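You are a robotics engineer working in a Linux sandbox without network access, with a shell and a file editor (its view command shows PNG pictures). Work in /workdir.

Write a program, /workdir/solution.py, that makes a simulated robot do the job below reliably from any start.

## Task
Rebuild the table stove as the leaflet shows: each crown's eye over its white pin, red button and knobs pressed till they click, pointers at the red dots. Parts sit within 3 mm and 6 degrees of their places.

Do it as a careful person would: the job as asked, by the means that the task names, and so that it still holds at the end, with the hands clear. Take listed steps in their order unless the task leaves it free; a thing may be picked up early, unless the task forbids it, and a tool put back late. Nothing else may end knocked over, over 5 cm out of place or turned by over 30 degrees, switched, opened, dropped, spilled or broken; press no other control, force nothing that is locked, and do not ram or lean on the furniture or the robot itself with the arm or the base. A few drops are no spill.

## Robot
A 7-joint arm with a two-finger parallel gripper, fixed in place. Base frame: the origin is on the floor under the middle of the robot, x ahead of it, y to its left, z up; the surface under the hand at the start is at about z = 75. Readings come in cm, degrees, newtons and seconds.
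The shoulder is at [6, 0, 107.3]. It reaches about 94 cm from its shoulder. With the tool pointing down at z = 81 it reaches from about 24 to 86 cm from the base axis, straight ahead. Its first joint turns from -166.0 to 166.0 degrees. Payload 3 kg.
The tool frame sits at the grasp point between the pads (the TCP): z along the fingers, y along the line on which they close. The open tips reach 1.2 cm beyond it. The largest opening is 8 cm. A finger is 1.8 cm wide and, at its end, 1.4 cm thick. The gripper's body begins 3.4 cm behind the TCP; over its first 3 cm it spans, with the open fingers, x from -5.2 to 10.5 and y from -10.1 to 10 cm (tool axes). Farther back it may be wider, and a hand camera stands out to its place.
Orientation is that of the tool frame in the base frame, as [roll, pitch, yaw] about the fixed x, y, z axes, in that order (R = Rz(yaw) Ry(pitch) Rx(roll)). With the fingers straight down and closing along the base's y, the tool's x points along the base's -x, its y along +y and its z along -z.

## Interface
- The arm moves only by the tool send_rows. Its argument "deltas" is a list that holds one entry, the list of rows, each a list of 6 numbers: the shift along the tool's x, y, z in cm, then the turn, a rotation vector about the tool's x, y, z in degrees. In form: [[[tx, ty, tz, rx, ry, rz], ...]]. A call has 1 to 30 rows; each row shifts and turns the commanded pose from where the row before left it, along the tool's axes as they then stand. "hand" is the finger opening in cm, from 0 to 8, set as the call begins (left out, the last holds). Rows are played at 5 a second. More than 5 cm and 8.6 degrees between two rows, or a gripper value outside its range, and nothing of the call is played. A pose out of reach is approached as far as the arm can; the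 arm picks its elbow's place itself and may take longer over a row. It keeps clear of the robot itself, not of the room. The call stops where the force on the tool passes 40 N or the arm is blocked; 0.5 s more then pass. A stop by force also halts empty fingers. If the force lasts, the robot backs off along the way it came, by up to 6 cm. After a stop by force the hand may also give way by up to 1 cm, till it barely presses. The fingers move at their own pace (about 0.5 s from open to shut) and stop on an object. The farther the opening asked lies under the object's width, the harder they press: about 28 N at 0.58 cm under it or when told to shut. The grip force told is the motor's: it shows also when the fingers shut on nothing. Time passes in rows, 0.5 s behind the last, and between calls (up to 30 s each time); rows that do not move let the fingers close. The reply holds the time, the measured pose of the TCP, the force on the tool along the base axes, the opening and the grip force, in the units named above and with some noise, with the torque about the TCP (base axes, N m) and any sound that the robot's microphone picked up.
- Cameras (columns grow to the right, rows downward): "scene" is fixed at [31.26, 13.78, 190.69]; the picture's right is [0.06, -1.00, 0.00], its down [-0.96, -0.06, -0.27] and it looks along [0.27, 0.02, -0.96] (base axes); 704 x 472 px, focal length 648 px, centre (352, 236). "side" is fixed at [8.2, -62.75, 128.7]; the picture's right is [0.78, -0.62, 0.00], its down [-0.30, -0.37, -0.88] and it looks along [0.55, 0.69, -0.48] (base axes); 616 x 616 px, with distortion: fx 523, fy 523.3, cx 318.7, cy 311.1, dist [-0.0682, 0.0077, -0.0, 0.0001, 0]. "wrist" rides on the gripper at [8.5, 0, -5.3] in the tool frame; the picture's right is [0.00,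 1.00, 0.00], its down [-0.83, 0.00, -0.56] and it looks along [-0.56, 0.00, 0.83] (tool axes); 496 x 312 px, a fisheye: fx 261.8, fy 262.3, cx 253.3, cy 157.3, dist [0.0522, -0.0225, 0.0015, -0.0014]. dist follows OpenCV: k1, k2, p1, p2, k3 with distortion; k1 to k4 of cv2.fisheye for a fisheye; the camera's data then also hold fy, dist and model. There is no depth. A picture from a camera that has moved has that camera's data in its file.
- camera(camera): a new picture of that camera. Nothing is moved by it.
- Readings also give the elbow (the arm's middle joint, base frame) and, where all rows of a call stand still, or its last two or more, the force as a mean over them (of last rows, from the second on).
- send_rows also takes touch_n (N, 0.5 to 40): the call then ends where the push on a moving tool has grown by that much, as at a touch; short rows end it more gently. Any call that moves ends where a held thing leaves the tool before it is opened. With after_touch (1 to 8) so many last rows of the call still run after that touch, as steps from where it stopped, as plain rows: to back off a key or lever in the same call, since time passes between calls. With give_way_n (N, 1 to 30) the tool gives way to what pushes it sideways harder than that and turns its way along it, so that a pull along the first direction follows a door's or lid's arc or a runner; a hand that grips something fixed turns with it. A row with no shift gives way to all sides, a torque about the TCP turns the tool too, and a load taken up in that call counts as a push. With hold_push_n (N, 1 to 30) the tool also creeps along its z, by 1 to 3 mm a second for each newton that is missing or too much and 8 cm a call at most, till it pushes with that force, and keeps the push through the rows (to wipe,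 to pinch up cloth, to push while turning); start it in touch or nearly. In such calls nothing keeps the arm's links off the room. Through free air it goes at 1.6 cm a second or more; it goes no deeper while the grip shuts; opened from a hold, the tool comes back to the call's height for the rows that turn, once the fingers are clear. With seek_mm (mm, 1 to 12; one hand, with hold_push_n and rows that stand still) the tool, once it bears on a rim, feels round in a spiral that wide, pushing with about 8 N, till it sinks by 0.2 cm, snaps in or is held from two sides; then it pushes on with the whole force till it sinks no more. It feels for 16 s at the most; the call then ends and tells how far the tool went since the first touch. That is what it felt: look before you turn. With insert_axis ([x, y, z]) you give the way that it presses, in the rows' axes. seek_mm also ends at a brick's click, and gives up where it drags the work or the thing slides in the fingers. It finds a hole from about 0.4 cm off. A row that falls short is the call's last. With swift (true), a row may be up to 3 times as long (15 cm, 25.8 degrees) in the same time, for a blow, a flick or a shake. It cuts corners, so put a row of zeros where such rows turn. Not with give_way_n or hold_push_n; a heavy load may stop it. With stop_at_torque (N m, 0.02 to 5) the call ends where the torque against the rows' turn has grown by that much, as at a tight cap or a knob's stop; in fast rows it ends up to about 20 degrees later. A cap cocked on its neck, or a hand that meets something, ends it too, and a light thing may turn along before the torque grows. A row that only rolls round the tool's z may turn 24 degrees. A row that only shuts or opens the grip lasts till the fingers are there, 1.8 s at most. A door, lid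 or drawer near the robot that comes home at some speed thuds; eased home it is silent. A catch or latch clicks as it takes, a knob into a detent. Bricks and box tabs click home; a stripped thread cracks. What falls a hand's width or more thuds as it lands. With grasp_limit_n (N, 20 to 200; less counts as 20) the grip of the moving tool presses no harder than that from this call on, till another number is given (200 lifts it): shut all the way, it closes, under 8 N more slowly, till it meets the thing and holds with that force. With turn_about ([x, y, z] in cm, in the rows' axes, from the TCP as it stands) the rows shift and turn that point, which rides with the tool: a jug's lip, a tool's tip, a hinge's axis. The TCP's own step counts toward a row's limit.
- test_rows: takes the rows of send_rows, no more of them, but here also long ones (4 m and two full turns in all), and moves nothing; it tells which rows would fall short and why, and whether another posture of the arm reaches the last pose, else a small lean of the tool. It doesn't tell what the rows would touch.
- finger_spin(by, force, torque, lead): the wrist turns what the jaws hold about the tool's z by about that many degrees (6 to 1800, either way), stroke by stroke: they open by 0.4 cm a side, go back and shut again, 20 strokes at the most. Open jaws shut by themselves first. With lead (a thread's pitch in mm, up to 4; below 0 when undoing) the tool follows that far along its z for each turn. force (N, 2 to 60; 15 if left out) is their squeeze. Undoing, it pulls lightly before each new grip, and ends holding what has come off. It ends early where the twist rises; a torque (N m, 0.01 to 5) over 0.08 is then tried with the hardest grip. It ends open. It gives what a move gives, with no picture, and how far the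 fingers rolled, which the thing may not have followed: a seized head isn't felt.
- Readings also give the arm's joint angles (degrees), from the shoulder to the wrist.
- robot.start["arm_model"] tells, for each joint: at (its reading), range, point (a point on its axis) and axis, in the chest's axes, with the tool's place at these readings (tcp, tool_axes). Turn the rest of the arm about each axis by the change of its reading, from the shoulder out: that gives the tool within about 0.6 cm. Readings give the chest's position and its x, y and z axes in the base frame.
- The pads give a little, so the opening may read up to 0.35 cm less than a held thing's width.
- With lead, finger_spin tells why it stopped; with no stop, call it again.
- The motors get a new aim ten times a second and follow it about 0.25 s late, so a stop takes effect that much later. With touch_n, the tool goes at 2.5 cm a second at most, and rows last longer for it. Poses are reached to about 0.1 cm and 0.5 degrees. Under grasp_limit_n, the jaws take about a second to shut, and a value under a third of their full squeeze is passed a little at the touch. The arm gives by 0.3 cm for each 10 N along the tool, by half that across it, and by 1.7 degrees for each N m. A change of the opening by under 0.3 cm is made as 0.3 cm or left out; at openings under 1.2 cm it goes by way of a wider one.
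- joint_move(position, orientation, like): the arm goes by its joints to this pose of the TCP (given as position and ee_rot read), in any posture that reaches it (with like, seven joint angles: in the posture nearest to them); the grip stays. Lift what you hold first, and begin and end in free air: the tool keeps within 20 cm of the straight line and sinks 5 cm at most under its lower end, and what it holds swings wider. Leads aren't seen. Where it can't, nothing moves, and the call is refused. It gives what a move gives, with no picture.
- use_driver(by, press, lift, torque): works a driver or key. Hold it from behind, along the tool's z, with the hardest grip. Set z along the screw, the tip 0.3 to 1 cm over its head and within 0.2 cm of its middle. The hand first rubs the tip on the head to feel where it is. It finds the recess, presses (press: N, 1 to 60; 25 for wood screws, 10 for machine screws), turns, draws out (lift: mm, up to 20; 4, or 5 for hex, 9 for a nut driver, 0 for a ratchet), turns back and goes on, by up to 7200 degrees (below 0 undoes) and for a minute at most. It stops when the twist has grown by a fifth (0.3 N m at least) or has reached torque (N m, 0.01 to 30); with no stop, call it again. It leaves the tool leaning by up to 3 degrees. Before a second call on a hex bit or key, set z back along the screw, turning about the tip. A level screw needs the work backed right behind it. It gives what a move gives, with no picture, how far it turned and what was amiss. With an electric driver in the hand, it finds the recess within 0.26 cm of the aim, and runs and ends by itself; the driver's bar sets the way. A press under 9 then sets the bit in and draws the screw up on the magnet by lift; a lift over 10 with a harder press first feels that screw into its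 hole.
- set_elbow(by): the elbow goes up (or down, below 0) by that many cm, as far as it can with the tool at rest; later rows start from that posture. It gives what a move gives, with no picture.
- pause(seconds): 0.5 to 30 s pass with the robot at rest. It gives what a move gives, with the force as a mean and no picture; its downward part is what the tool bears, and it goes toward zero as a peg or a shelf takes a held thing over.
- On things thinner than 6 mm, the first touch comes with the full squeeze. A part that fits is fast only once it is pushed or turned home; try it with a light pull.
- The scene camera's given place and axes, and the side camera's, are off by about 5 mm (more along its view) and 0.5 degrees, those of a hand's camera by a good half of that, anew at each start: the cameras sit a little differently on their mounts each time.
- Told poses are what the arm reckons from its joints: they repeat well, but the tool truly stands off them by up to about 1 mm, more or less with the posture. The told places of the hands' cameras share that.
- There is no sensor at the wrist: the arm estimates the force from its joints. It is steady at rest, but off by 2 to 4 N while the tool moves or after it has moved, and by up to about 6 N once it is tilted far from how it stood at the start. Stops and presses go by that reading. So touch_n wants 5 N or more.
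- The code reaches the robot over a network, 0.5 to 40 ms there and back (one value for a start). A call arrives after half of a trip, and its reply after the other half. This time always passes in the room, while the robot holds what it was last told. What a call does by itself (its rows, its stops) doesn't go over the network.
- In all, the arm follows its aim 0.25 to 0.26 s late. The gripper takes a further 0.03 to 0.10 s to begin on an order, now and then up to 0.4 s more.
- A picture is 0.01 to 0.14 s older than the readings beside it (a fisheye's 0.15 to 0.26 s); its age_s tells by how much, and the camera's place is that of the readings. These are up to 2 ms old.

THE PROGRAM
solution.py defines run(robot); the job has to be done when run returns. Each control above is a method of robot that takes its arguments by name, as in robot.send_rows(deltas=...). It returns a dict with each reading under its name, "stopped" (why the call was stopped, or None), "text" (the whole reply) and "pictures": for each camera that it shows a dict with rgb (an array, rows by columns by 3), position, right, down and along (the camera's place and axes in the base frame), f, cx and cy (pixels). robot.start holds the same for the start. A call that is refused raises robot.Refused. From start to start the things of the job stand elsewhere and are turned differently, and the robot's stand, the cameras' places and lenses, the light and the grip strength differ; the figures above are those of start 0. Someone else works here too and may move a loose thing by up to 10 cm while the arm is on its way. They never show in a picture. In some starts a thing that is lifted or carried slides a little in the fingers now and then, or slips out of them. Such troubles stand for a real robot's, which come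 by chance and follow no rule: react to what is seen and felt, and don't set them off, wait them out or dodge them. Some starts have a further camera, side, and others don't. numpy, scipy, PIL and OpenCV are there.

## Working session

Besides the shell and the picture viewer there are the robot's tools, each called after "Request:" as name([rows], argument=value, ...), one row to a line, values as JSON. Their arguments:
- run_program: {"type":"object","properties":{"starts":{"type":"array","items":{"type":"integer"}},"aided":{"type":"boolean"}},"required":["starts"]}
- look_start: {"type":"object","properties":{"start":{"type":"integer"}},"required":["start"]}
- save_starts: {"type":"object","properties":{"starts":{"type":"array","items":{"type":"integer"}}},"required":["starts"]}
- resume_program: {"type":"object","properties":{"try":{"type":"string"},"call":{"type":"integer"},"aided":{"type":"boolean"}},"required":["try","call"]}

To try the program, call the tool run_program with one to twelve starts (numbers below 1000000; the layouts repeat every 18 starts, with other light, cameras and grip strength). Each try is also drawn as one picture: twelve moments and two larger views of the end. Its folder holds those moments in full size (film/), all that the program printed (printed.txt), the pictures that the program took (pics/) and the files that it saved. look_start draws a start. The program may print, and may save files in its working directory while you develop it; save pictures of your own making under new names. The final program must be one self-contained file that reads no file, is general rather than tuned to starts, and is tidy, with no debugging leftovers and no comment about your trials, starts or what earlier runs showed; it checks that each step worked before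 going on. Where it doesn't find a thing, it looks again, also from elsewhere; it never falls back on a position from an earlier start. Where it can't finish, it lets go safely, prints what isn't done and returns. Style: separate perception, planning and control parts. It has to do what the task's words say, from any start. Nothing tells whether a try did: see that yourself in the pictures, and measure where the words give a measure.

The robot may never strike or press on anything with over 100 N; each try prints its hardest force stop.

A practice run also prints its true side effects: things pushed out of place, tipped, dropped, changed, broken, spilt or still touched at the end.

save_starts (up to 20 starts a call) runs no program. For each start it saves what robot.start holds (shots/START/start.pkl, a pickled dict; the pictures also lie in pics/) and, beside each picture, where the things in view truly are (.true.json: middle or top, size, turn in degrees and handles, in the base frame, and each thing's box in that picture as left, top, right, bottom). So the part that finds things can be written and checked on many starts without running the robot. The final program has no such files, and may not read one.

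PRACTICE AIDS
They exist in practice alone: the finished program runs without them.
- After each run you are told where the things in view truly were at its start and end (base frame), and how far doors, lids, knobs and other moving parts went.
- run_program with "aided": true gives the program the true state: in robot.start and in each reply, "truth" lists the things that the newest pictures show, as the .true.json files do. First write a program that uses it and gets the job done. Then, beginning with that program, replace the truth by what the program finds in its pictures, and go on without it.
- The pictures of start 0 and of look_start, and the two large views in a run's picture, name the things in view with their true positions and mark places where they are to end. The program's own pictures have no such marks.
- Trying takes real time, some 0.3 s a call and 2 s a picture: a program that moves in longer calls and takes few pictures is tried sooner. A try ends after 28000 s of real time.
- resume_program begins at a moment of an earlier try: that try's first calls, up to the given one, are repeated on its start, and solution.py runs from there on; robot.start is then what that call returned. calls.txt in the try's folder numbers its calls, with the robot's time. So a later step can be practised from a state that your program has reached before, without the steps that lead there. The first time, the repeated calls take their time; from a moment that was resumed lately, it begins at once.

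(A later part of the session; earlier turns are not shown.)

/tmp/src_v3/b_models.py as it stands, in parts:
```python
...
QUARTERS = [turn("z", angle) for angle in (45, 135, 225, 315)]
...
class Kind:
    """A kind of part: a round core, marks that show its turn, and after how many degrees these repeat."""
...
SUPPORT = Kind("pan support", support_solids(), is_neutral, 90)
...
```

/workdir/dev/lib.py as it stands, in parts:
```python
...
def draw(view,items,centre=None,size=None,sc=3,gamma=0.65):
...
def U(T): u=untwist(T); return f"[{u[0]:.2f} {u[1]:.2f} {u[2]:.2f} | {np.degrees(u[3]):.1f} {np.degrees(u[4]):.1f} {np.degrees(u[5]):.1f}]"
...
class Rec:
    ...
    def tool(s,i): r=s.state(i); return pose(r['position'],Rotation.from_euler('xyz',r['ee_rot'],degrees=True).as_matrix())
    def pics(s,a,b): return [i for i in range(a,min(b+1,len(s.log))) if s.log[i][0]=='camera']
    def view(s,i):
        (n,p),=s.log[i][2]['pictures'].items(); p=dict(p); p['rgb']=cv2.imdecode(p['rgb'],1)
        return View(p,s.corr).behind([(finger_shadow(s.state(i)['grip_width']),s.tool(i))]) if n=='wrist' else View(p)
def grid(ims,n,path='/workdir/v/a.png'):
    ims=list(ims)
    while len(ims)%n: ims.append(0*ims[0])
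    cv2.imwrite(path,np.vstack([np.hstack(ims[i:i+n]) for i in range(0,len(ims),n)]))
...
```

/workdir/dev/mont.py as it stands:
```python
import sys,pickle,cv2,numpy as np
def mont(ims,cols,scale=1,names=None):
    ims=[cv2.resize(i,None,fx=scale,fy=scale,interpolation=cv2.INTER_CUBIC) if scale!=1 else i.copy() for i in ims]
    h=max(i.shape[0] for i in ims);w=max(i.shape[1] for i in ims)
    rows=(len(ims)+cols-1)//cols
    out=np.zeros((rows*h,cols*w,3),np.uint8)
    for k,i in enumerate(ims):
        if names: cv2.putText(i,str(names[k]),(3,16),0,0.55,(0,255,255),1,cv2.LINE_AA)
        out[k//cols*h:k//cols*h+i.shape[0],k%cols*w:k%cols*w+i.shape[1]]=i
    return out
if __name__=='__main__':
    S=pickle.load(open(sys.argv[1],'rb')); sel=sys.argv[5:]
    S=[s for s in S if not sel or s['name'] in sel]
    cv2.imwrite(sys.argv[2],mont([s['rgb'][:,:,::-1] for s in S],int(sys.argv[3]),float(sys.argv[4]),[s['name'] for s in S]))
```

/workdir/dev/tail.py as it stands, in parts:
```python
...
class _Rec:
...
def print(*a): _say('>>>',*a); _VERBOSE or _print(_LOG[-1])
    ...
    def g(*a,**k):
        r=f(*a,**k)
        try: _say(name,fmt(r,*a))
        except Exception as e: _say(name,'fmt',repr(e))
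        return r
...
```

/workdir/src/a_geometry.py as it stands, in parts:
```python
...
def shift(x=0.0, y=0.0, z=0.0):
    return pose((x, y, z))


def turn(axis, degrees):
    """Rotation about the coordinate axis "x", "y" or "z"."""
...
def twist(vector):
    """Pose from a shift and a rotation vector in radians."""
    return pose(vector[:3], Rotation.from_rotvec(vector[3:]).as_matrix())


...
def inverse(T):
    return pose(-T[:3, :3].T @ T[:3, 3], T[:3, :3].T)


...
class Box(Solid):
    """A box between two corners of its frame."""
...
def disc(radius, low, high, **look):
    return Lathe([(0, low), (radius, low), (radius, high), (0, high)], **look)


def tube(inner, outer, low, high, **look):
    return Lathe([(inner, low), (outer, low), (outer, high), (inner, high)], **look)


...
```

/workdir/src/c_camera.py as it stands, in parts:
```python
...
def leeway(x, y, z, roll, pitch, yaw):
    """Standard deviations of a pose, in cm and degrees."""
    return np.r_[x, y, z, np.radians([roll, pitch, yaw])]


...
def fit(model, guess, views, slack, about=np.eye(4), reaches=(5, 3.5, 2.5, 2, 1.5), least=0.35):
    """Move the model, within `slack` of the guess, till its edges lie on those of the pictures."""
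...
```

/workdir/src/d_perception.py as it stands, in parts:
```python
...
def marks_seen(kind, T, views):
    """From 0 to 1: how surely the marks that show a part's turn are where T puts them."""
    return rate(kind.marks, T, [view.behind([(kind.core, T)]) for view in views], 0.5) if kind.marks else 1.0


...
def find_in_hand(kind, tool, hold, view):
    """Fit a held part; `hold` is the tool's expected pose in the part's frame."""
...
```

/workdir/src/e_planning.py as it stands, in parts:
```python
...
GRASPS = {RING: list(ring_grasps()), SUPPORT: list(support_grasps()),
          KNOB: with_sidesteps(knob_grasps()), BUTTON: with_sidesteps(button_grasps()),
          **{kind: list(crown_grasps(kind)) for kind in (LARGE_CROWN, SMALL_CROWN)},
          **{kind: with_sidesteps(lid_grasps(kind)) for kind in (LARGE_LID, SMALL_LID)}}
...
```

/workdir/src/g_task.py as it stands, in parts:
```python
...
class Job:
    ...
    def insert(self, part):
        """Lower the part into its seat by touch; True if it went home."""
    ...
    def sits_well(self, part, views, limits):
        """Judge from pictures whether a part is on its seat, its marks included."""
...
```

```bash
cd /workdir; sed -n '/examine right pan support/,/examine left knob/p' runs/028_start6/log.txt | cut -c1-170; echo ...;  sed -n '/advance ==== right knob/,/advance ==== red button True/p' runs/028_start6/log.txt | cut -c1-170; for s in 6 10 12 14 16 17; do echo $s $(grep -c draw_in runs/028_start$s/log.txt) $(grep -c "sits_well.*False" runs/028_start$s/log.txt) $(grep -c "insert.*False" runs/028_start$s/log.txt) $(grep -c "it sank" runs/028_start$s/log.txt) $(tail -1 runs/028_start$s/log.txt); done
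```

```text
#274 t386 examine right pan support at [73.7 46.3 78.2] -> True (73.50 46.29 76.29 yaw -10.2 lean 0.2)
#274 t386 plan_grasp right pan support cost 0.0 [4.63 4.63 3.95 | 0.0 0.0 45.0] head -145 lean 0 reach 66.9 bend 53 roll -180
#278 t394   refit score 0.71 marks 0.44 change [-0.03 0.08 0.02 | 0.0 -0.1 -0.0]
#286 t405 find_in_hand score 0.65 change [-0.43 0.05 0.08 | -1.9 15.1 0.2] width 0.65
#291 t413 find_in_hand score 0.62 change [0.05 -0.01 -0.03 | -0.1 0.4 0.2] width 0.65
#291 t413   fit in track_stove score 0.66 change [0.01 0.01 -0.25 | -0.1 -0.0 -0.3]
#295 t417 find_in_hand score 0.59 change [0.03 -0.00 -0.03 | -0.3 -0.1 0.1] width 0.65
#295 t417   fit in track_stove score 0.69 change [-0.02 -0.02 -0.07 | 0.0 -0.0 -0.0]
#299 t423    ! stopped in row 12: the force on the tool changed by as much  None [49.75, 24.34, 86.04] [-2.9, 0.1, 2.2] 0.65 
#300 t425    ! stopped in row 5: the force on the tool changed by as much a None [49.75, 24.35, 86.04] [-0.5, -0.5, 2.0] 0.65 
#300 t425 insert right pan support False left [-0.03 -0.00 -0.35 | 0.3 0.3 -0.3] head 136 lean 15 reach 41.6 bend 32 roll -79 j7 -64.9
#305 t428 find_in_hand score 0.59 change [0.01 -0.00 0.01 | 0.1 -0.3 0.1] width 0.65
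#305 t428   fit in track_stove score 0.71 change [-0.00 -0.01 0.01 | 0.0 0.0 0.0]
#309 t435    ! stopped in row 11: the force on the tool changed by as much  None [49.71, 24.32, 85.99] [-0.6, 0.0, 1.5] 0.65 
#310 t436    ! stopped in row 4: the force on the tool changed by as much a None [49.75, 24.3, 86.03] [0.9, 2.2, -1.1] 0.65 
#310 t436 insert right pan support True left [-0.02 0.03 -0.34 | 0.5 0.1 -0.1] head 136 lean 15 reach 41.4 bend 31 roll -80 j7 -65.0
#315 t442   fit in track_stove score 0.73 change [0.12 -0.00 0.34 | -0.0 -0.0 0.2]
#315 t442   turn in sits_well score 0.65 marks 0.28 change [-0.09 -0.21 0.47 | -4.8 -0.7 -0.1]
#315 t442 sits_well right pan support False 1v [-0.09 -0.21 0.47 | -4.8 -0.7 -0.1] sight 0.68
#317 t446 draw_in 35 [36.1, -29.6, 3.5, 140.7, 1.9, 68.7, -72.1]
#326 t457   fit in track_stove score 0.76 change [-0.09 -0.03 -0.32 | -0.6 0.2 -0.2]
#326 t457   turn in sits_well score 0.62 marks 0.44 change [0.18 -0.21 0.78 | -0.3 6.5 92.8]
#326 t457 sits_well right pan support False 3v [0.18 -0.21 0.78 | -0.3 6.5 92.8] sight 1.00
#326 t457 >>> The right pan support: it does not sit right.
#333 t467   fit in track_board score 0.80 change [0.14 0.06 -0.00 | -0.0 0.0 0.0]
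#333 t467   identify 2 views score 0.65 marks 0.49 (55.07 19.72 82.49 yaw -175.6 lean 5.5)
#333 t467   fit in find_near score 0.39 change [0.09 -0.09 0.48 | 0.8 1.1 0.4]
#333 t467 examine right pan support at [54.9 19.9 84.5] -> True (55.07 19.72 82.49 yaw -175.6 lean 5.5)
#342 t481   fit in track_stove score 0.73 change [0.02 -0.02 0.01 | -0.1 -0.1 -0.1]
#342 t481   turn in sits_well score 0.62 marks 0.43 change [0.07 0.10 0.07 | -0.0 0.0 0.0]
#342 t481 sits_well left pan support True 3v [0.07 0.10 0.07 | -0.0 0.0 0.0] sight 0.98
#342 t481 sits_well small lid True 3v [0.05 0.09 -0.10 | 0.4 -2.5 -0.0] sight 1.00
#342 t481 sits_well large lid True 3v [-0.01 0.01 0.09 | 0.9 -0.2 0.0] sight 1.00
#342 t481   turn in sits_well score 0.63 marks 0.66 change [-0.06 0.07 0.17 | -0.8 4.7 1.3]
#342 t481 sits_well small crown True 3v [-0.06 0.07 0.17 | -0.8 4.7 1.3] sight 0.59
#342 t481   turn in sits_well score 0.58 marks 0.51 change [0.11 -0.11 0.30 | -1.7 -2.9 0.3]
#342 t481 sits_well large crown True 3v [0.11 -0.11 0.30 | -1.7 -2.9 0.3] sight 0.51
#342 t481 sits_well right drip ring True 3v [0.08 -0.01 -0.07 | 0.4 -0.1 -0.0] sight 0.63
#342 t481 sits_well left drip ring True 3v [-0.12 0.04 -0.04 | -0.1 -0.2 -0.2] sight 0.71
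#342 t481 inspect ==== ['right pan support', 'left knob', 'right knob', 'red button']
#342 t481 plan_grasp right pan support cost 0.0 [4.63 4.63 3.95 | 0.0 0.0 45.0] head -41 lean 5 reach 46.3 bend 32 roll 65
#345 t488   refit score 0.68 marks 0.42 change [-0.02 0.02 -0.01 | 0.5 -0.1 0.0]
#352 t497 find_in_hand score 0.65 change [-0.02 -0.05 -0.00 | 0.1 -0.1 0.3] width 0.67
#356 t501 find_in_hand score 0.69 change [-0.01 -0.03 -0.03 | -0.3 0.2 -0.0] width 0.67
#356 t501   fit in track_stove score 0.70 change [0.01 -0.01 -0.01 | -0.0 0.0 0.0]
#359 t504 find_in_hand score 0.66 change [0.00 0.00 0.03 | -0.0 0.1 0.0] width 0.67
#359 t504   fit in track_stove score 0.68 change [-0.02 -0.01 0.02 | -0.0 0.0 0.0]
#363 t511    ! stopped in row 13: the force on the tool changed by as much  None [59.66, 15.05, 85.75] [-1.3, -0.4, 0.1] 0.67 
#363 t511 insert right pan support True left [0.03 0.07 -0.07 | 0.0 0.2 -0.2] head -44 lean 0 reach 47.0 bend 34 roll 59 j7 52.2
#368 t517   fit in track_stove score 0.73 change [0.02 0.01 -0.00 | 0.1 -0.0 -0.0]
#368 t517   turn in sits_well score 0.68 marks 0.43 change [0.01 0.02 0.04 | -0.3 0.1 0.4]
#368 t517 sits_well right pan support True 1v [0.01 0.02 0.04 | -0.3 0.1 0.4] sight 0.64
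#368 t517 advance ==== right pan support True
#377 t528   fit in track_board score 0.74 change [-0.25 0.35 -0.00 | -0.0 0.0 0.2]
#377 t528   identify 2 views score 0.73 marks 0.64 (60.66 -14.84 76.20 yaw -30.0 lean 0.6)
#377 t528   fit in find_near score 0.72 change [0.01 -0.00 0.00 | 0.0 0.2 -0.5]
#377 t528 examine left knob at [ 60.5 -14.8  76.6] -> True (60.67 -14.85 76.20 yaw -30.4 lean 0.2)
...
#466 t639 advance ==== right knob True
#475 t650   fit in track_board score 0.85 change [-0.18 0.17 -0.00 | -0.0 -0.0 0.0]
#475 t650   identify 2 views score 0.35 marks 1.00 (44.12 -15.62 75.24 yaw 0.0 lean 5.6)
#475 t650   fit in find_near score 0.29 change [0.07 -0.02 0.04 | -0.0 0.0 0.0]
#475 t650   identify 2 views score 0.72 marks 1.00 (43.23 -15.68 75.87 yaw 7.3 lean 87.8)
#475 t650 examine red button at [ 43.9 -15.   75.9] -> True (43.23 -15.68 75.87 yaw -150.3 lean 87.8)
#475 t650 plan_grasp red button NONE
#475 t650 plan_grasp red button cost 13.7 [-0.78 0.00 1.26 | 0.0 -60.0 0.0] head 30 lean 28 reach 41.3 bend 43 roll -20
#480 t659   refit score 0.72 marks 1.00 change [0.05 0.02 0.01 | -0.1 -0.2 0.0]
#486 t668 plan_set_down (54.29 -21.92 77.00 yaw 90.0 lean 20.0) head 90 lean 40 reach 53.6 bend 63 roll -150
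#493 t682 advance ==== red button False
#504 t694   fit in track_board score 0.76 change [-0.05 0.01 -0.00 | -0.0 -0.0 -0.1]
#504 t694   identify 2 views score 0.85 marks 1.00 (54.21 -22.35 76.20 yaw 90.1 lean 0.8)
#504 t694   fit in find_near score 0.84 change [0.01 0.00 0.00 | -0.0 0.0 -0.0]
#504 t694   identify 2 views score 0.85 marks 1.00 (54.22 -22.35 76.20 yaw -0.1 lean 1.1)
#504 t694 examine red button at [ 54.2 -22.   77.1] -> True (54.21 -22.34 76.20 yaw -83.8 lean 0.0)
#504 t694 plan_grasp red button cost 0.0 [0.13 0.00 1.74 | 0.0 6.0 0.0] head -54 lean 6 reach 47.1 bend 30 roll 24
#509 t701   refit score 0.94 marks 1.00 change [0.00 0.04 0.02 | 0.1 0.1 0.0]
#516 t710 find_in_hand score 0.98 change [-0.04 -0.04 0.05 | 0.4 -0.8 -0.1] width 1.7
#520 t716 find_in_hand score 0.70 change [-0.02 0.01 0.07 | -0.2 -0.5 -0.1] width 1.7
#520 t716   fit in track_stove score 0.74 change [0.06 -0.06 -0.02 | 0.2 0.0 0.1]
#524 t719 find_in_hand score 0.92 change [0.10 0.02 -0.08 | -0.1 -0.7 0.1] width 1.7
#524 t719   fit in track_stove score 0.73 change [0.00 0.01 0.00 | -0.1 -0.0 -0.0]
#527 t725    ! stopped in row 15: the force on the tool changed by as much  snap [66.9, 11.1, 83.47] [-0.4, -0.2, -2.9] 1.7 
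#527 t725 insert red button True left [0.04 -0.01 -0.04 | -0.0 0.2 0.0] head -8 lean 4 reach 54.7 bend 43 roll 17 j7 28.6
#532 t731   fit in track_stove score 0.72 change [-0.00 -0.00 -0.02 | 0.1 0.0 0.0]
#532 t731 sits_well red button True 1v [0.01 0.02 0.01 | -0.1 -0.7 -0.0] sight 1.00
#532 t731 advance ==== red button True
6 2 2 1 1 #542 t755 cpu 75
10 3 2 0 2 #617 t929 cpu 104
12 4 0 0 0 #481 t693 cpu 67
14 0 0 0 2 #474 t684 cpu 61
16 0 2 0 0 #468 t671 cpu 61
17 0 0 0 0 #459 t638 cpu 59
```

```bash
cd /workdir && grep ">>>" -B7 -A14 runs/028_start10/log.txt | grep -v "sits_well\|track_stove" | cut -c1-190;  grep ">>> The large lid" -B7 -A12 runs/028_start12/log.txt | cut -c1-170
```

```text
#206 t321   fit in track_board score 0.85 change [0.12 -0.08 -0.00 | 0.0 -0.0 0.1]
#206 t321   identify 2 views score 0.62 marks 1.00 (73.14 39.65 76.17 yaw 0.1 lean 0.9)
#206 t321   fit in find_near score 0.61 change [-0.00 -0.01 -0.02 | 0.1 0.0 0.0]
#206 t321 examine large lid at [73.1 39.6 77. ] -> True (73.14 39.64 76.18 yaw 107.8 lean 0.1)
#206 t321 plan_grasp large lid cost 0.0 [0.08 0.00 1.98 | 0.0 4.0 0.0] head 108 lean 4 reach 70.0 bend 60 roll -74
#210 t329   refit score 0.54 marks 1.00 change [-0.02 0.05 -0.00 | -0.0 0.5 -0.0]
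#216 t338    ! stopped in row 9: the held thing left the tool; the commande None [73.13, 39.78, 82.68] [-1.0, -0.3, -0.6] 0.0 
#216 t338 >>> The large lid: it slipped out of the fingers.
#226 t350   fit in track_board score 0.84 change [-0.00 0.01 -0.00 | 0.0 -0.0 -0.0]
#226 t350   identify 2 views score 0.66 marks 1.00 (74.61 40.41 76.18 yaw 108.0 lean 0.2)
#226 t350   fit in find_near score 0.66 change [-0.00 -0.00 -0.02 | 0.0 -0.0 0.0]
#226 t350 examine large lid at [73.2 39.7 77. ] -> True (74.61 40.41 76.18 yaw 163.6 lean 0.1)
#235 t362 inspect ==== ['large lid', 'small lid', 'left pan support', 'right pan support', 'left knob', 'right knob', 'red button']
#235 t362 plan_grasp large lid cost 0.1 [0.17 0.00 1.97 | 0.0 8.0 0.0] head -76 lean 8 reach 70.6 bend 59 roll 101
#240 t376   refit score 0.56 marks 1.00 change [0.04 0.01 0.01 | 0.2 0.2 0.0]
--
#385 t575   fit in track_board score 0.91 change [0.13 -0.06 -0.00 | -0.0 -0.0 0.0]
#385 t575   identify 2 views score 0.70 marks 0.61 (65.43 39.65 76.30 yaw -59.6 lean 0.6)
#385 t575   fit in find_near score 0.70 change [0.01 -0.01 0.10 | 0.1 0.1 -0.4]
#385 t575 examine left knob at [65.5 39.7 76.6] -> True (65.43 39.64 76.30 yaw -60.0 lean 0.1)
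#385 t575 plan_grasp left knob cost 2.6 [-0.49 0.00 2.65 | -37.4 0.0 176.1] head 120 lean 24 reach 64.7 bend 55 roll -63
#390 t583   turn in refit score 0.02 marks 0.03 change [-0.22 0.02 -0.05 | 0.0 -0.0 0.2]
#390 t583   refit score 0.02 marks 0.03 change [-0.22 0.02 -0.05 | 0.0 -0.0 0.2]
#390 t583 >>> The left knob: it is no longer where it was.
#401 t594   fit in track_board score 0.90 change [0.01 0.00 -0.00 | -0.0 -0.0 -0.1]
#401 t594   identify 2 views score 0.03 marks 0.03 (65.91 37.30 79.45 yaw 53.9 lean 5.5)
#401 t594   fit in find_near score 0.03 change [0.08 0.13 -0.01 | 0.0 0.0 -4.6]
#401 t594   identify 2 views score 0.16 marks 0.22 (63.42 36.98 75.98 yaw 124.5 lean 61.7)
#401 t594 examine left knob at [65.4 39.6 76.7] -> False (65.43 39.64 76.30 yaw -60.0 lean 0.1)
#404 t608   fit in survey score 0.66 change [-0.07 -0.13 -0.19 | 0.1 -0.0 -0.1]
#404 t608 take_stock left knob (74.07 43.97 76.20 yaw -62.7 lean 0.0); right knob (64.36 -12.07 76.20 yaw -46.5 lean 0.2); red button (48.72 -8.14 75.00 yaw 0.0 lean 0.0)
#404 t608 candidates left knob [[64.4, -12.1, 76.6], [74.1, 44.0, 76.6], [54.5, 3.9, 77.3], [54.5, 9.8, 77.1], [54.4, 26.1, 77.4], [73.5, 30.3, 82.6]]
#405 t617 draw_in -73 [-73.4, -23.2, -6.2, 135.3, -2.6, 68.0, 16.2]
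#414 t629   fit in track_board score 0.87 change [-0.07 0.19 -0.00 | -0.0 -0.0 0.1]
#414 t629   identify 2 views score 0.73 marks 0.64 (64.38 -11.96 76.29 yaw -46.2 lean 0.3)
#414 t629   fit in find_near score 0.73 change [0.01 0.00 0.09 | 0.0 0.1 -0.2]
#414 t629 examine left knob at [ 64.4 -12.1  76.6] -> True (64.39 -11.96 76.29 yaw -46.3 lean 0.1)
#414 t629 plan_grasp left knob cost 0.0 [0.00 0.00 2.75 | 0.0 0.0 90.0] head 44 lean 0 reach 51.4 bend 30 roll -55
--
#507 t760   fit in find_near score 0.76 change [0.01 0.00 0.05 | 0.0 0.0 -0.0]
#507 t760   identify 2 views score 0.76 marks 1.00 (48.79 -8.09 75.06 yaw -0.0 lean 0.3)
#507 t760 examine red button at [48.7 -8.1 75.9] -> True (48.78 -8.09 75.05 yaw 177.1 lean 0.0)
#507 t760 plan_grasp red button cost 0.2 [0.25 0.00 1.77 | 0.0 12.0 0.0] head -3 lean 12 reach 40.4 bend 29 roll -5
#512 t769   refit score 0.78 marks 1.00 change [0.02 0.00 -0.07 | -0.0 -0.1 -0.0]
#520 t779 find_in_hand score 0.94 change [-0.11 0.02 0.12 | -0.1 1.4 0.1] width 1.66
#522 t781    ! stopped in row 4: the held thing left the tool; the commande None [50.93, -3.26, 84.9] [-0.1, -0.2, -0.4] 0.0 
#522 t781 >>> The red button: it slipped out of the fingers.
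#534 t795   fit in track_board score 0.72 change [0.02 -0.02 0.00 | 0.0 0.0 0.1]
#534 t795   identify 2 views score 0.04 marks 1.00 (47.98 -4.31 77.58 yaw -2.4 lean 6.5)
#534 t795   fit in find_near score 0.24 change [0.02 0.03 0.02 | -0.0 -0.0 0.0]
#534 t795   identify 2 views score 0.61 marks 1.00 (47.05 -5.49 75.92 yaw -2.2 lean 87.3)
#534 t795 examine red button at [50.6 -3.3 75.9] -> True (47.05 -5.49 75.92 yaw -169.4 lean 87.3)
--
#615 t914 inspect ==== []
#617 t929 >>> The stove is rebuilt.
#617 t929 cpu 104
#168 t251 advance ==== small crown True
#174 t259   fit in track_board score 0.78 change [0.13 0.13 -0.00 | 0.0 -0.0 0.1]
#174 t259   identify 2 views score 0.58 marks 1.00 (68.20 44.61 76.13 yaw -0.0 lean 0.1)
#174 t259   fit in find_near score 0.57 change [0.00 -0.01 -0.06 | 0.0 0.0 -0.0]
#174 t259 examine large lid at [68.  44.7 77. ] -> True (68.20 44.60 76.14 yaw 165.0 lean 0.0)
#174 t259 plan_grasp large lid cost 0.0 [0.08 0.00 1.98 | 0.0 4.0 0.0] head 105 lean 4 reach 68.8 bend 57 roll -66
#178 t265   refit score 0.68 marks 1.00 change [-0.02 0.02 -0.02 | -0.0 0.7 -0.0]
#183 t272 >>> The large lid: the fingers did not close on it.
#193 t284   fit in track_board score 0.84 change [0.05 0.01 -0.00 | 0.0 0.0 -0.1]
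#193 t284   identify 2 views score 0.09 marks 1.00 (66.78 44.96 78.44 yaw -0.0 lean 14.4)
#193 t284   fit in find_near score 0.02 change [-0.07 0.02 0.00 | 0.0 0.0 0.0]
#193 t284   identify 2 views score 0.18 marks 1.00 (66.79 42.47 83.69 yaw 0.6 lean 51.5)
#193 t284 examine large lid at [68.2 44.6 76.9] -> False (68.18 44.58 76.12 yaw 105.0 lean 0.7)
#195 t292   fit in survey score 0.85 change [-0.02 0.03 -0.00 | -0.1 0.1 -0.0]
#195 t292 take_stock large lid (62.31 52.05 76.20 yaw -0.0 lean 0.0); small lid (66.22 -1.19 76.20 yaw 0.0 lean 0.0); left pan support (73.36 56.40 76.26 yaw -9.7 lean 0.
#195 t292 candidates large lid [[62.3, 52.0, 77.0], [66.1, -0.4, 76.9], [65.5, 13.2, 82.4], [67.4, -18.4, 76.9], [60.8, -1.3, 77.0]]
#196 t302 draw_in -72 [-72.9, -23.5, -6.5, 135.5, -2.5, 67.8, 27.6]
#202 t319 draw_in 44 [43.7, -28.4, 5.2, 139.7, 2.7, 68.6, 60.1]
#205 t323   fit in track_board score 0.75 change [0.22 0.28 -0.00 | -0.0 0.0 0.0]
#205 t323   identify 2 views score 0.71 marks 1.00 (62.44 51.93 76.13 yaw 0.0 lean 0.2)
```

```bash
cd /workdir && export OMP_NUM_THREADS=1 OPENBLAS_NUM_THREADS=1; cat dev/q2.py; python dev/q2.py 028_start6 285 327
```

```text
exec(open('/workdir/dev/lib.py').read())
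r=Rec(sys.argv[1]); ids=r.pics(int(sys.argv[2]),int(sys.argv[3])); print(ids)
ims=[]
for i in ids:
    v=r.view(i); im=(255*(v.rgb[:,:,::-1]/255.)**0.75).astype(np.uint8); im=cv2.resize(im,(744,468),interpolation=cv2.INTER_CUBIC); cv2.putText(im,str(i),(10,30),0,1,(0,255,0),2); ims.append(im)
grid(ims,2)
[286, 291, 295, 305, 315, 320, 323, 326]
```

View /workdir/v/a.png

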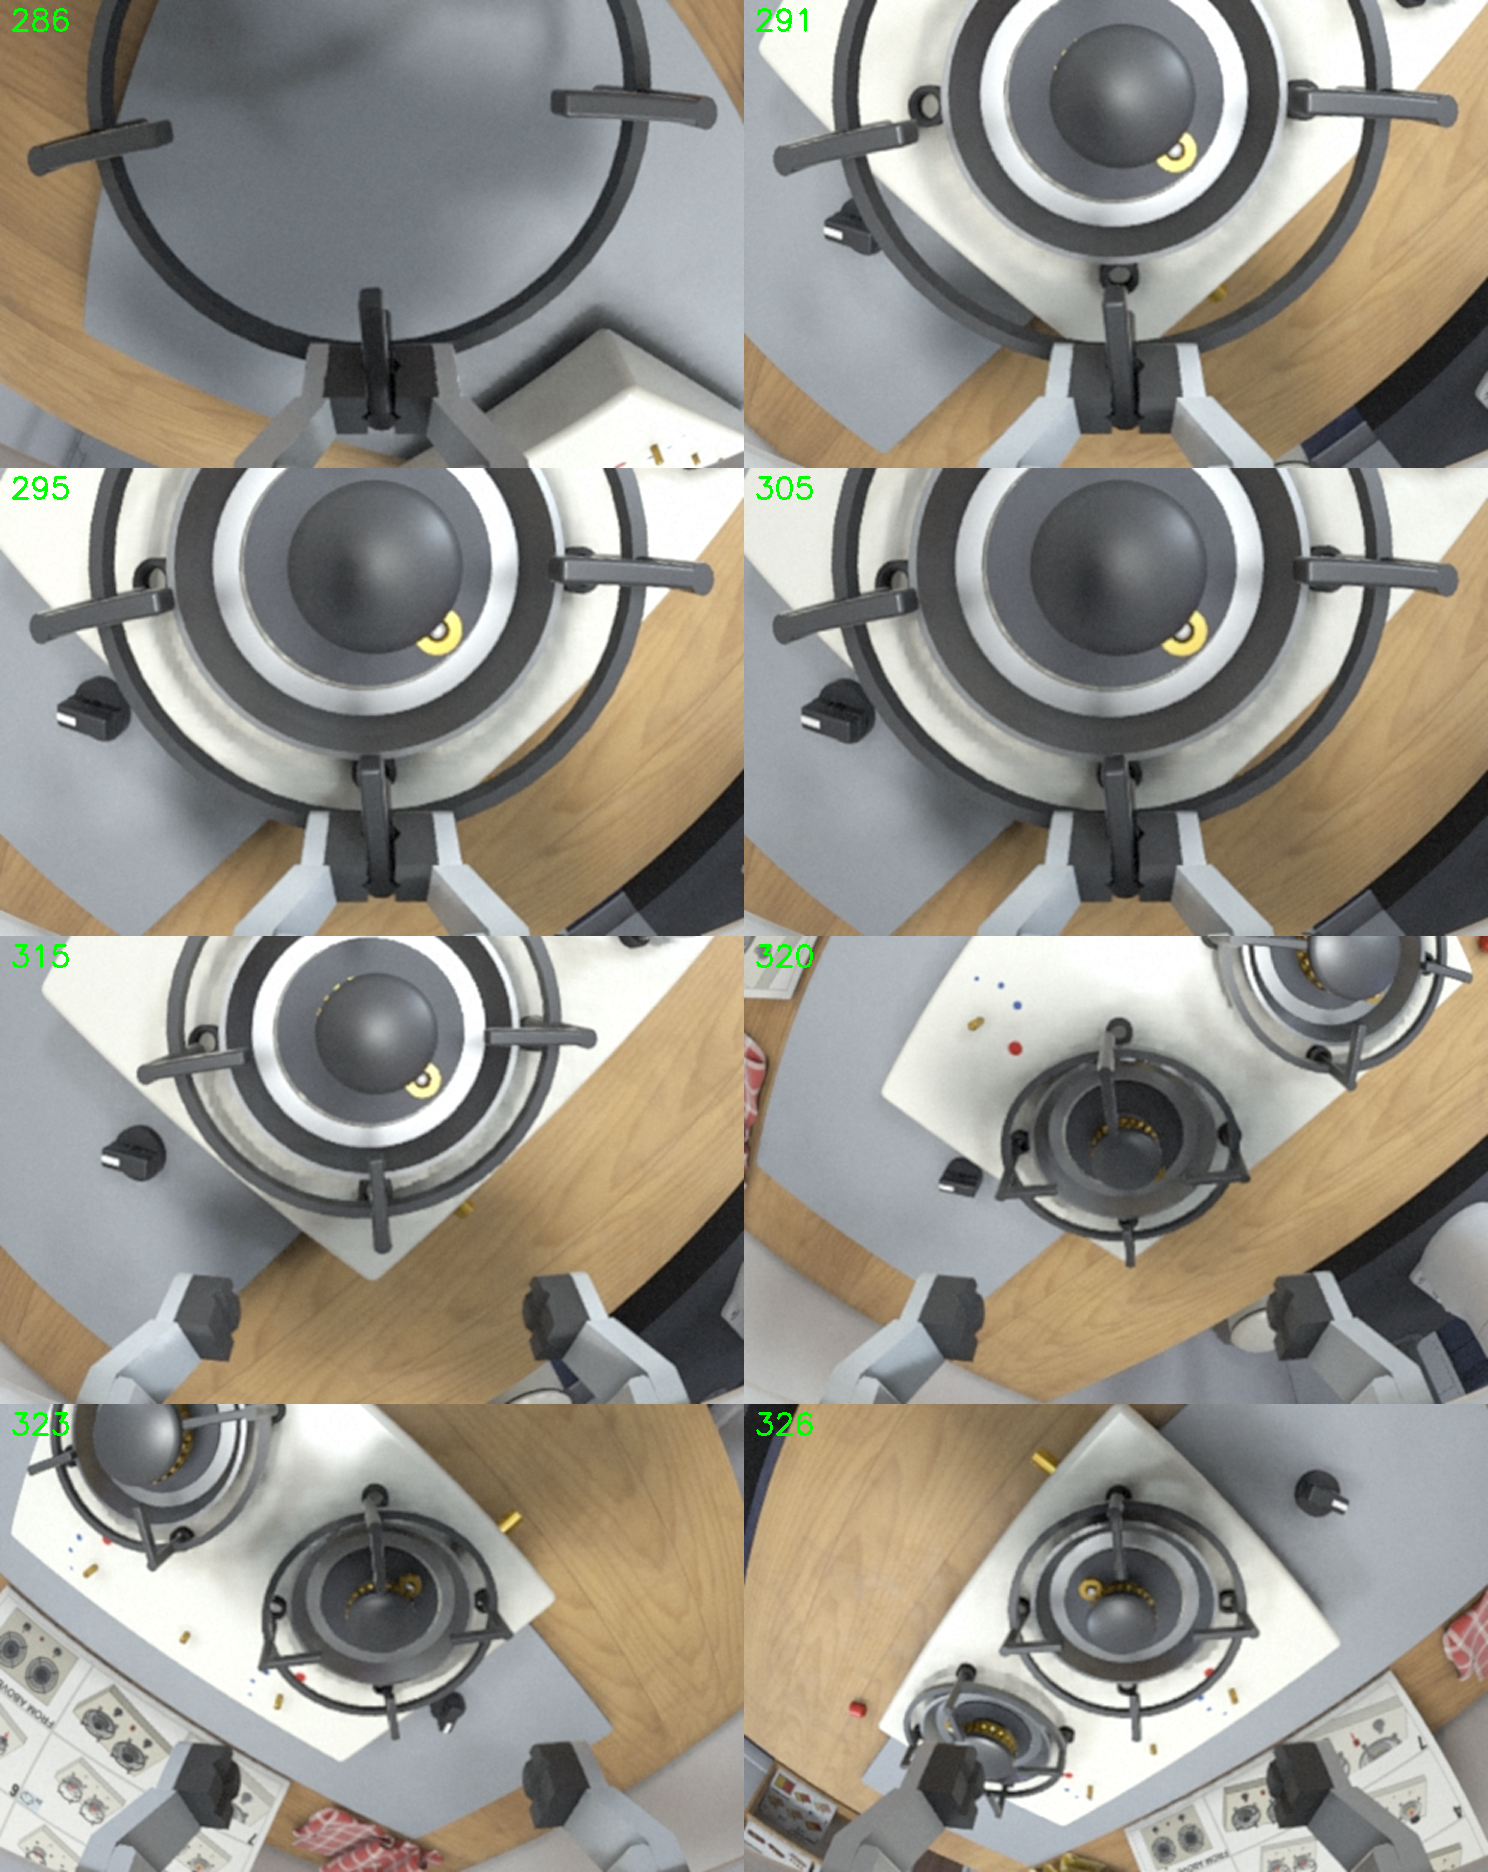

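```bash
cd /workdir && export OMP_NUM_THREADS=1 OPENBLAS_NUM_THREADS=1; cat > dev/r5.py <<'E'
exec(open('/workdir/dev/lib.py').read())
r=Rec('028_start6'); g=[g for g in GRASPS[SUPPORT] if g.cost==0][0]; hold=g.hold
slack=leeway(0.25, 0.05, 0.15, 2.5, 6, 2.5); ims=[]
for i in (286,295):
    v=r.view(i); tool=r.tool(i); res=[]
    for a,b,c in itertools.product((-12,-6,0,6,12),(0,-8,-15),(-6,0,6)):
        f=fit(SUPPORT.model,tool@turn('x',a)@turn('y',b)@turn('z',c)@inverse(hold),[v],slack,hold,least=0.2); res.append((f.score,(a,b,c),f))
    res.sort(key=lambda e:-e[0])
    for s,k,f in res[:5]: print(i,round(s,2),k,U(inverse(hold)@inverse(f.pose)@tool))
    ims.append(draw(v,[(SUPPORT.model,res[0][2].pose)],sc=2))
    f=find_in_hand(SUPPORT,tool,hold,v); print(round(f.score,2),U(inverse(hold)@inverse(f.pose)@tool)); ims.append(draw(v,[(SUPPORT.model,f.pose)],sc=2))
grid(ims,2)
E
python dev/r5.py
```

```text
286 0.48 (6, -15, 6) [-0.08 0.04 -0.23 | -4.6 12.4 -3.8]
286 0.37 (6, -8, 6) [-0.02 -0.03 -0.26 | -5.5 11.3 -4.5]
286 0.32 (-6, -8, -6) [-0.04 0.06 0.00 | 2.9 11.5 4.2]
286 0.26 (6, -8, 0) [-0.08 -0.05 0.13 | -4.4 10.4 1.9]
286 0.23 (0, -8, -6) [0.06 0.01 -0.06 | -1.2 8.8 5.2]
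0.65 [-0.43 0.04 0.08 | -1.9 15.1 0.2]
295 0.49 (0, -15, -6) [0.12 0.03 -0.41 | 1.8 11.4 6.5]
295 0.46 (6, -15, 6) [-0.10 -0.01 -0.23 | -5.5 13.4 -4.0]
295 0.28 (-6, -8, -6) [-0.02 0.06 0.16 | 3.9 12.0 4.4]
295 0.25 (6, -8, 0) [-0.01 -0.01 0.12 | -5.6 9.5 1.4]
295 0.24 (-6, -15, -6) [-0.02 0.11 -0.14 | 4.4 13.8 4.4]
0.34 [-0.24 0.08 -0.39 | -0.5 14.8 -0.1]
```

View /workdir/v/a.png

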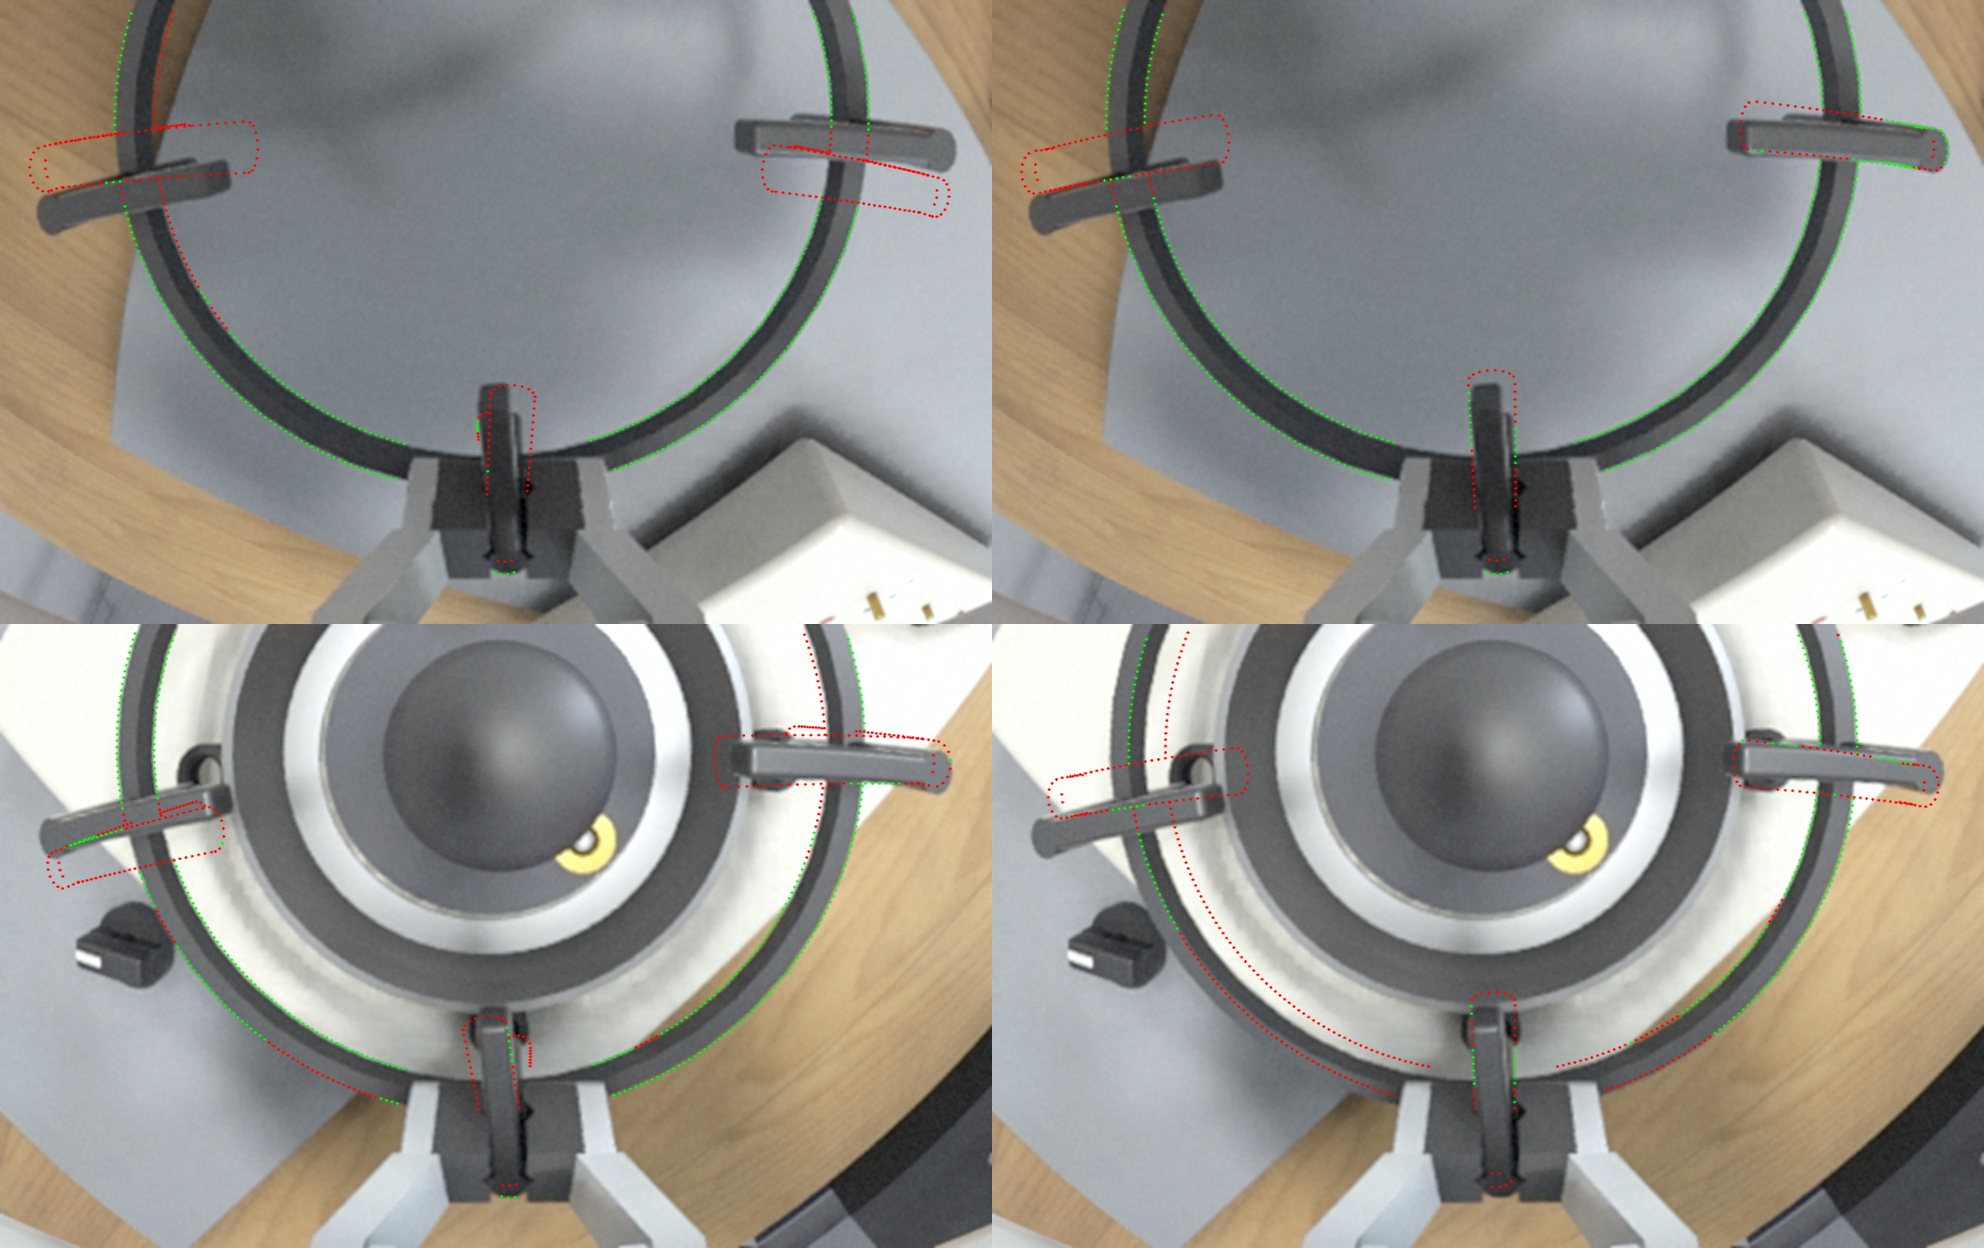

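```bash
cd /workdir && export OMP_NUM_THREADS=1 OPENBLAS_NUM_THREADS=1; cat > dev/r5.py <<'E'
exec(open('/workdir/dev/lib.py').read())
r=Rec('028_start6'); g=[g for g in GRASPS[SUPPORT] if g.cost==0][0]; hold=g.hold
slack=leeway(0.5, 0.3, 0.5, 6, 8, 6); ims=[]; rng=np.random.default_rng(0)
for i in (286,295):
    v=r.view(i); tool=r.tool(i); res=[]; t0=time.time()
    for k in range(250):
        d=rng.normal(size=6)*leeway(0.4,0.1,0.4,5,7,3)+leeway(0,0,0,0,-12,0)
        f=fit(SUPPORT.model,tool@twist(d)@inverse(hold),[v],slack,hold,least=0.2,reaches=(14,10,7,5,3.5,2.5,2,1.5)); res.append((f.score,U(twist(d)),f))
    res.sort(key=lambda e:-e[0]); print(time.time()-t0)
    for s,k,f in res[:25:3]: print(i,round(s,2),round(marks_seen(SUPPORT,f.pose,[v]),2),k,U(inverse(hold)@inverse(f.pose)@tool))
    ims.append(draw(v,[(SUPPORT.model,res[0][2].pose)],sc=2))
grid(ims,2)
E
python dev/r5.py
```

```text
28.863309621810913
286 0.78 0.57 [-0.02 -0.06 0.07 | 4.4 -18.3 0.0] [-0.12 -0.06 -0.20 | -0.5 12.6 3.1]
286 0.78 0.57 [-0.18 0.07 0.21 | 3.4 -9.8 -2.6] [-0.12 -0.06 -0.20 | -0.5 12.6 3.1]
286 0.78 0.57 [0.06 0.12 0.27 | 0.8 -15.3 0.1] [-0.12 -0.07 -0.20 | -0.5 12.6 3.1]
286 0.78 0.57 [0.02 0.20 0.08 | -3.2 -14.6 -3.3] [-0.12 -0.07 -0.20 | -0.5 12.6 3.1]
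286 0.78 0.57 [-0.02 0.17 0.69 | -0.3 -10.3 -4.9] [-0.12 -0.07 -0.20 | -0.5 12.6 3.1]
286 0.78 0.56 [0.26 0.21 0.26 | -1.9 -0.6 -0.9] [-0.12 -0.06 -0.20 | -0.5 12.6 3.1]
286 0.78 0.56 [0.16 0.04 0.11 | 3.3 -14.1 0.1] [-0.12 -0.07 -0.20 | -0.5 12.6 3.1]
286 0.78 0.56 [-0.09 0.02 0.27 | 2.1 -10.2 -0.6] [-0.12 -0.06 -0.20 | -0.5 12.6 3.1]
286 0.78 0.56 [0.04 0.03 0.09 | -1.1 -16.2 -0.8] [-0.12 -0.07 -0.20 | -0.5 12.6 3.1]
27.289704084396362
295 0.7 0.5 [0.48 -0.01 0.03 | -2.1 0.4 -4.5] [-0.08 -0.02 -0.26 | -0.6 13.0 3.3]
295 0.7 0.49 [0.21 0.08 0.36 | -1.6 -1.8 -4.1] [-0.08 -0.02 -0.26 | -0.6 13.1 3.3]
295 0.7 0.49 [0.25 -0.08 0.12 | 4.6 -15.4 -0.8] [-0.08 -0.02 -0.26 | -0.6 13.1 3.3]
295 0.7 0.49 [0.36 0.08 0.25 | -1.4 -5.1 -1.5] [-0.08 -0.02 -0.26 | -0.6 13.1 3.3]
295 0.7 0.49 [0.32 0.04 0.13 | 1.5 -11.1 -3.7] [-0.08 -0.02 -0.26 | -0.6 13.1 3.3]
295 0.7 0.49 [0.29 -0.07 -0.08 | 2.1 -8.5 -3.4] [-0.08 -0.02 -0.26 | -0.6 13.1 3.3]
295 0.7 0.49 [0.08 0.15 -0.34 | 0.3 -14.2 -3.4] [-0.08 -0.02 -0.26 | -0.6 13.1 3.3]
295 0.7 0.49 [0.21 0.04 -0.21 | 1.5 -15.6 0.4] [-0.08 -0.02 -0.26 | -0.6 13.1 3.3]
295 0.7 0.49 [0.23 -0.13 0.05 | -6.0 -12.1 -4.8] [-0.08 -0.02 -0.26 | -0.6 13.1 3.3]
```

View /workdir/v/a.png

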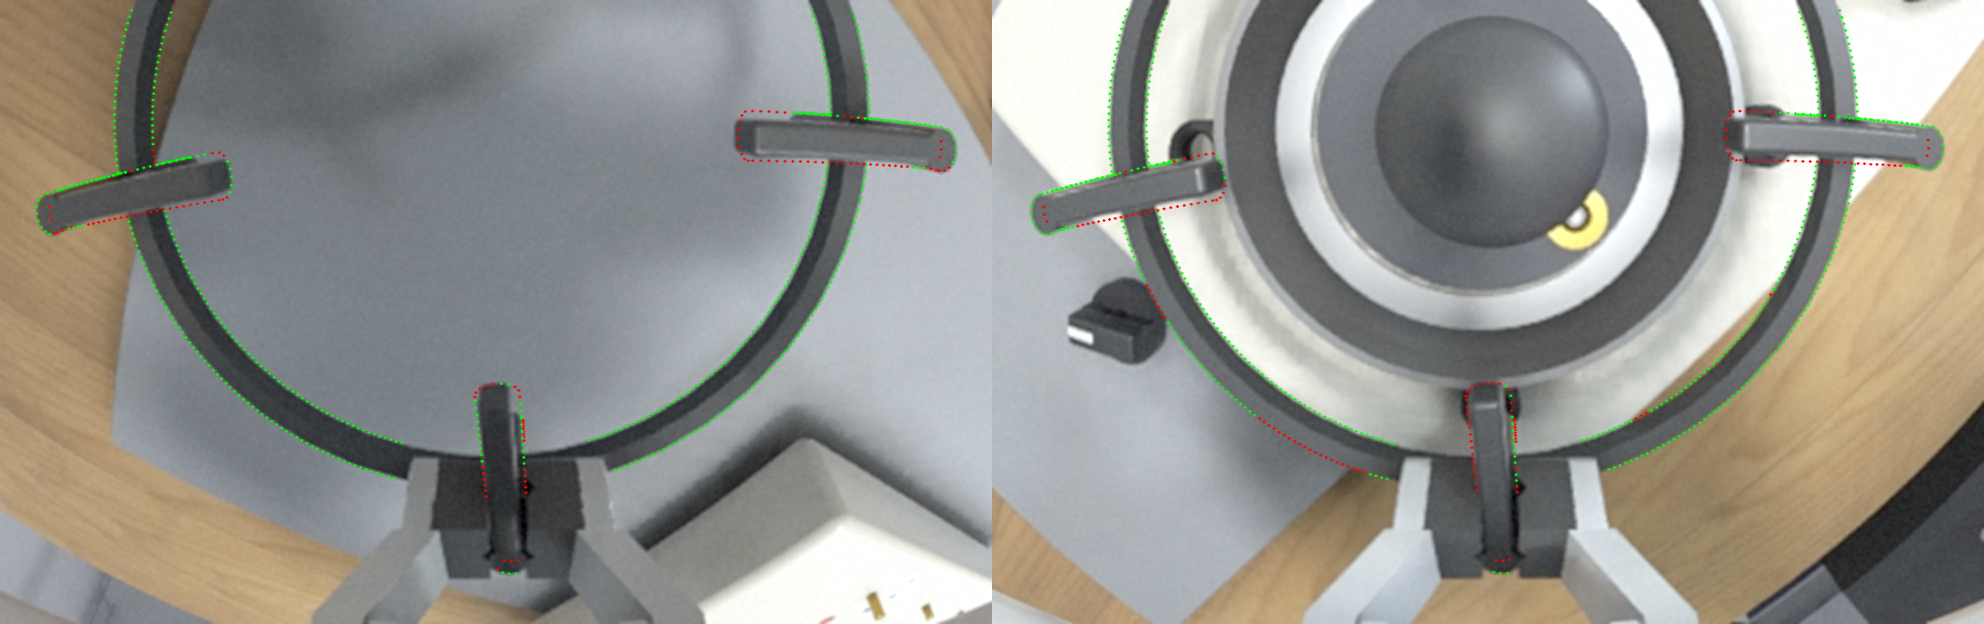

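```bash
cd /workdir && export OMP_NUM_THREADS=1 OPENBLAS_NUM_THREADS=1; cat > dev/r5.py <<'E'
exec(open('/workdir/dev/lib.py').read())
r=Rec('028_start6'); g=[g for g in GRASPS[SUPPORT] if g.cost==0][0]; hold=g.hold
slack=leeway(0.5, 0.3, 0.5, 6, 8, 6); W=(14,10,7,5,3.5,2.5,2,1.5)
cases=[]
for i in (286,295):
    v=r.view(i); cases.append(([v],fit(SUPPORT.model,r.tool(i)@twist(leeway(0,0,0,0,-12,-3))@inverse(hold),[v],slack,hold,least=0.2,reaches=W).pose))
cases.append(([r.view(i) for i in r.pics(269,274)],shift(73.5,46.29,76.29)@turn('z',-10.2)))
cases.append(([r.view(i) for i in r.pics(275,278)],shift(73.5,46.29,76.29)@turn('z',-10.2)))
v=r.view(352); cases.append(([v],fit(SUPPORT.model,r.tool(352)@inverse(hold),[v],slack,hold,least=0.2,reaches=W).pose))
def make(w,lo,hi,inner,post,top):
    posts=[disc(post,0,top,frame=q@shift(7.02),tone=-1) for q in QUARTERS]
    arms=[Box((inner,-w,lo),(7,w,hi),q,tone=-1) for q in QUARTERS]
    return Kind('s',[tube(6.75, 7.25, 1.7, 2.34, tone=-1),*posts,*arms],is_neutral,90)
def ev(k):
    out=[]
    for vs,T in cases:
        f=fit(k.model,T,vs,leeway(1,1,1,5,5,5),least=0.2); out.append((f.score,marks_seen(k,f.pose,vs)))
    return np.array(out)
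print(np.round(ev(SUPPORT).T,2))
p=np.array([0.25,3.95,4.6,3.7,0.335,4.6]); best=ev(make(*p)).mean()
for it in range(3):
    for j,d in enumerate((0.02,0.05,0.04,0.05,0.012,0.04)):
        for s in (1,-1):
            while True:
                q=p.copy(); q[j]+=s*d; e=ev(make(*q)).mean()
                if e>best: best,p=e,q
                else: break
    print(np.round(p,3),round(best,3))
print(np.round(ev(make(*p)).T,2))
E
python dev/r5.py
```

```text
[[0.78 0.7  0.74 0.71 0.65]
 [0.56 0.49 0.64 0.44 0.55]]
[0.23  3.95  4.56  3.65  0.347 4.64 ] 0.713
[0.23  3.95  4.56  3.65  0.347 4.64 ] 0.713
[0.23  3.95  4.56  3.65  0.347 4.64 ] 0.713
[[0.84 0.75 0.77 0.77 0.7 ]
 [0.72 0.62 0.7  0.59 0.67]]
```

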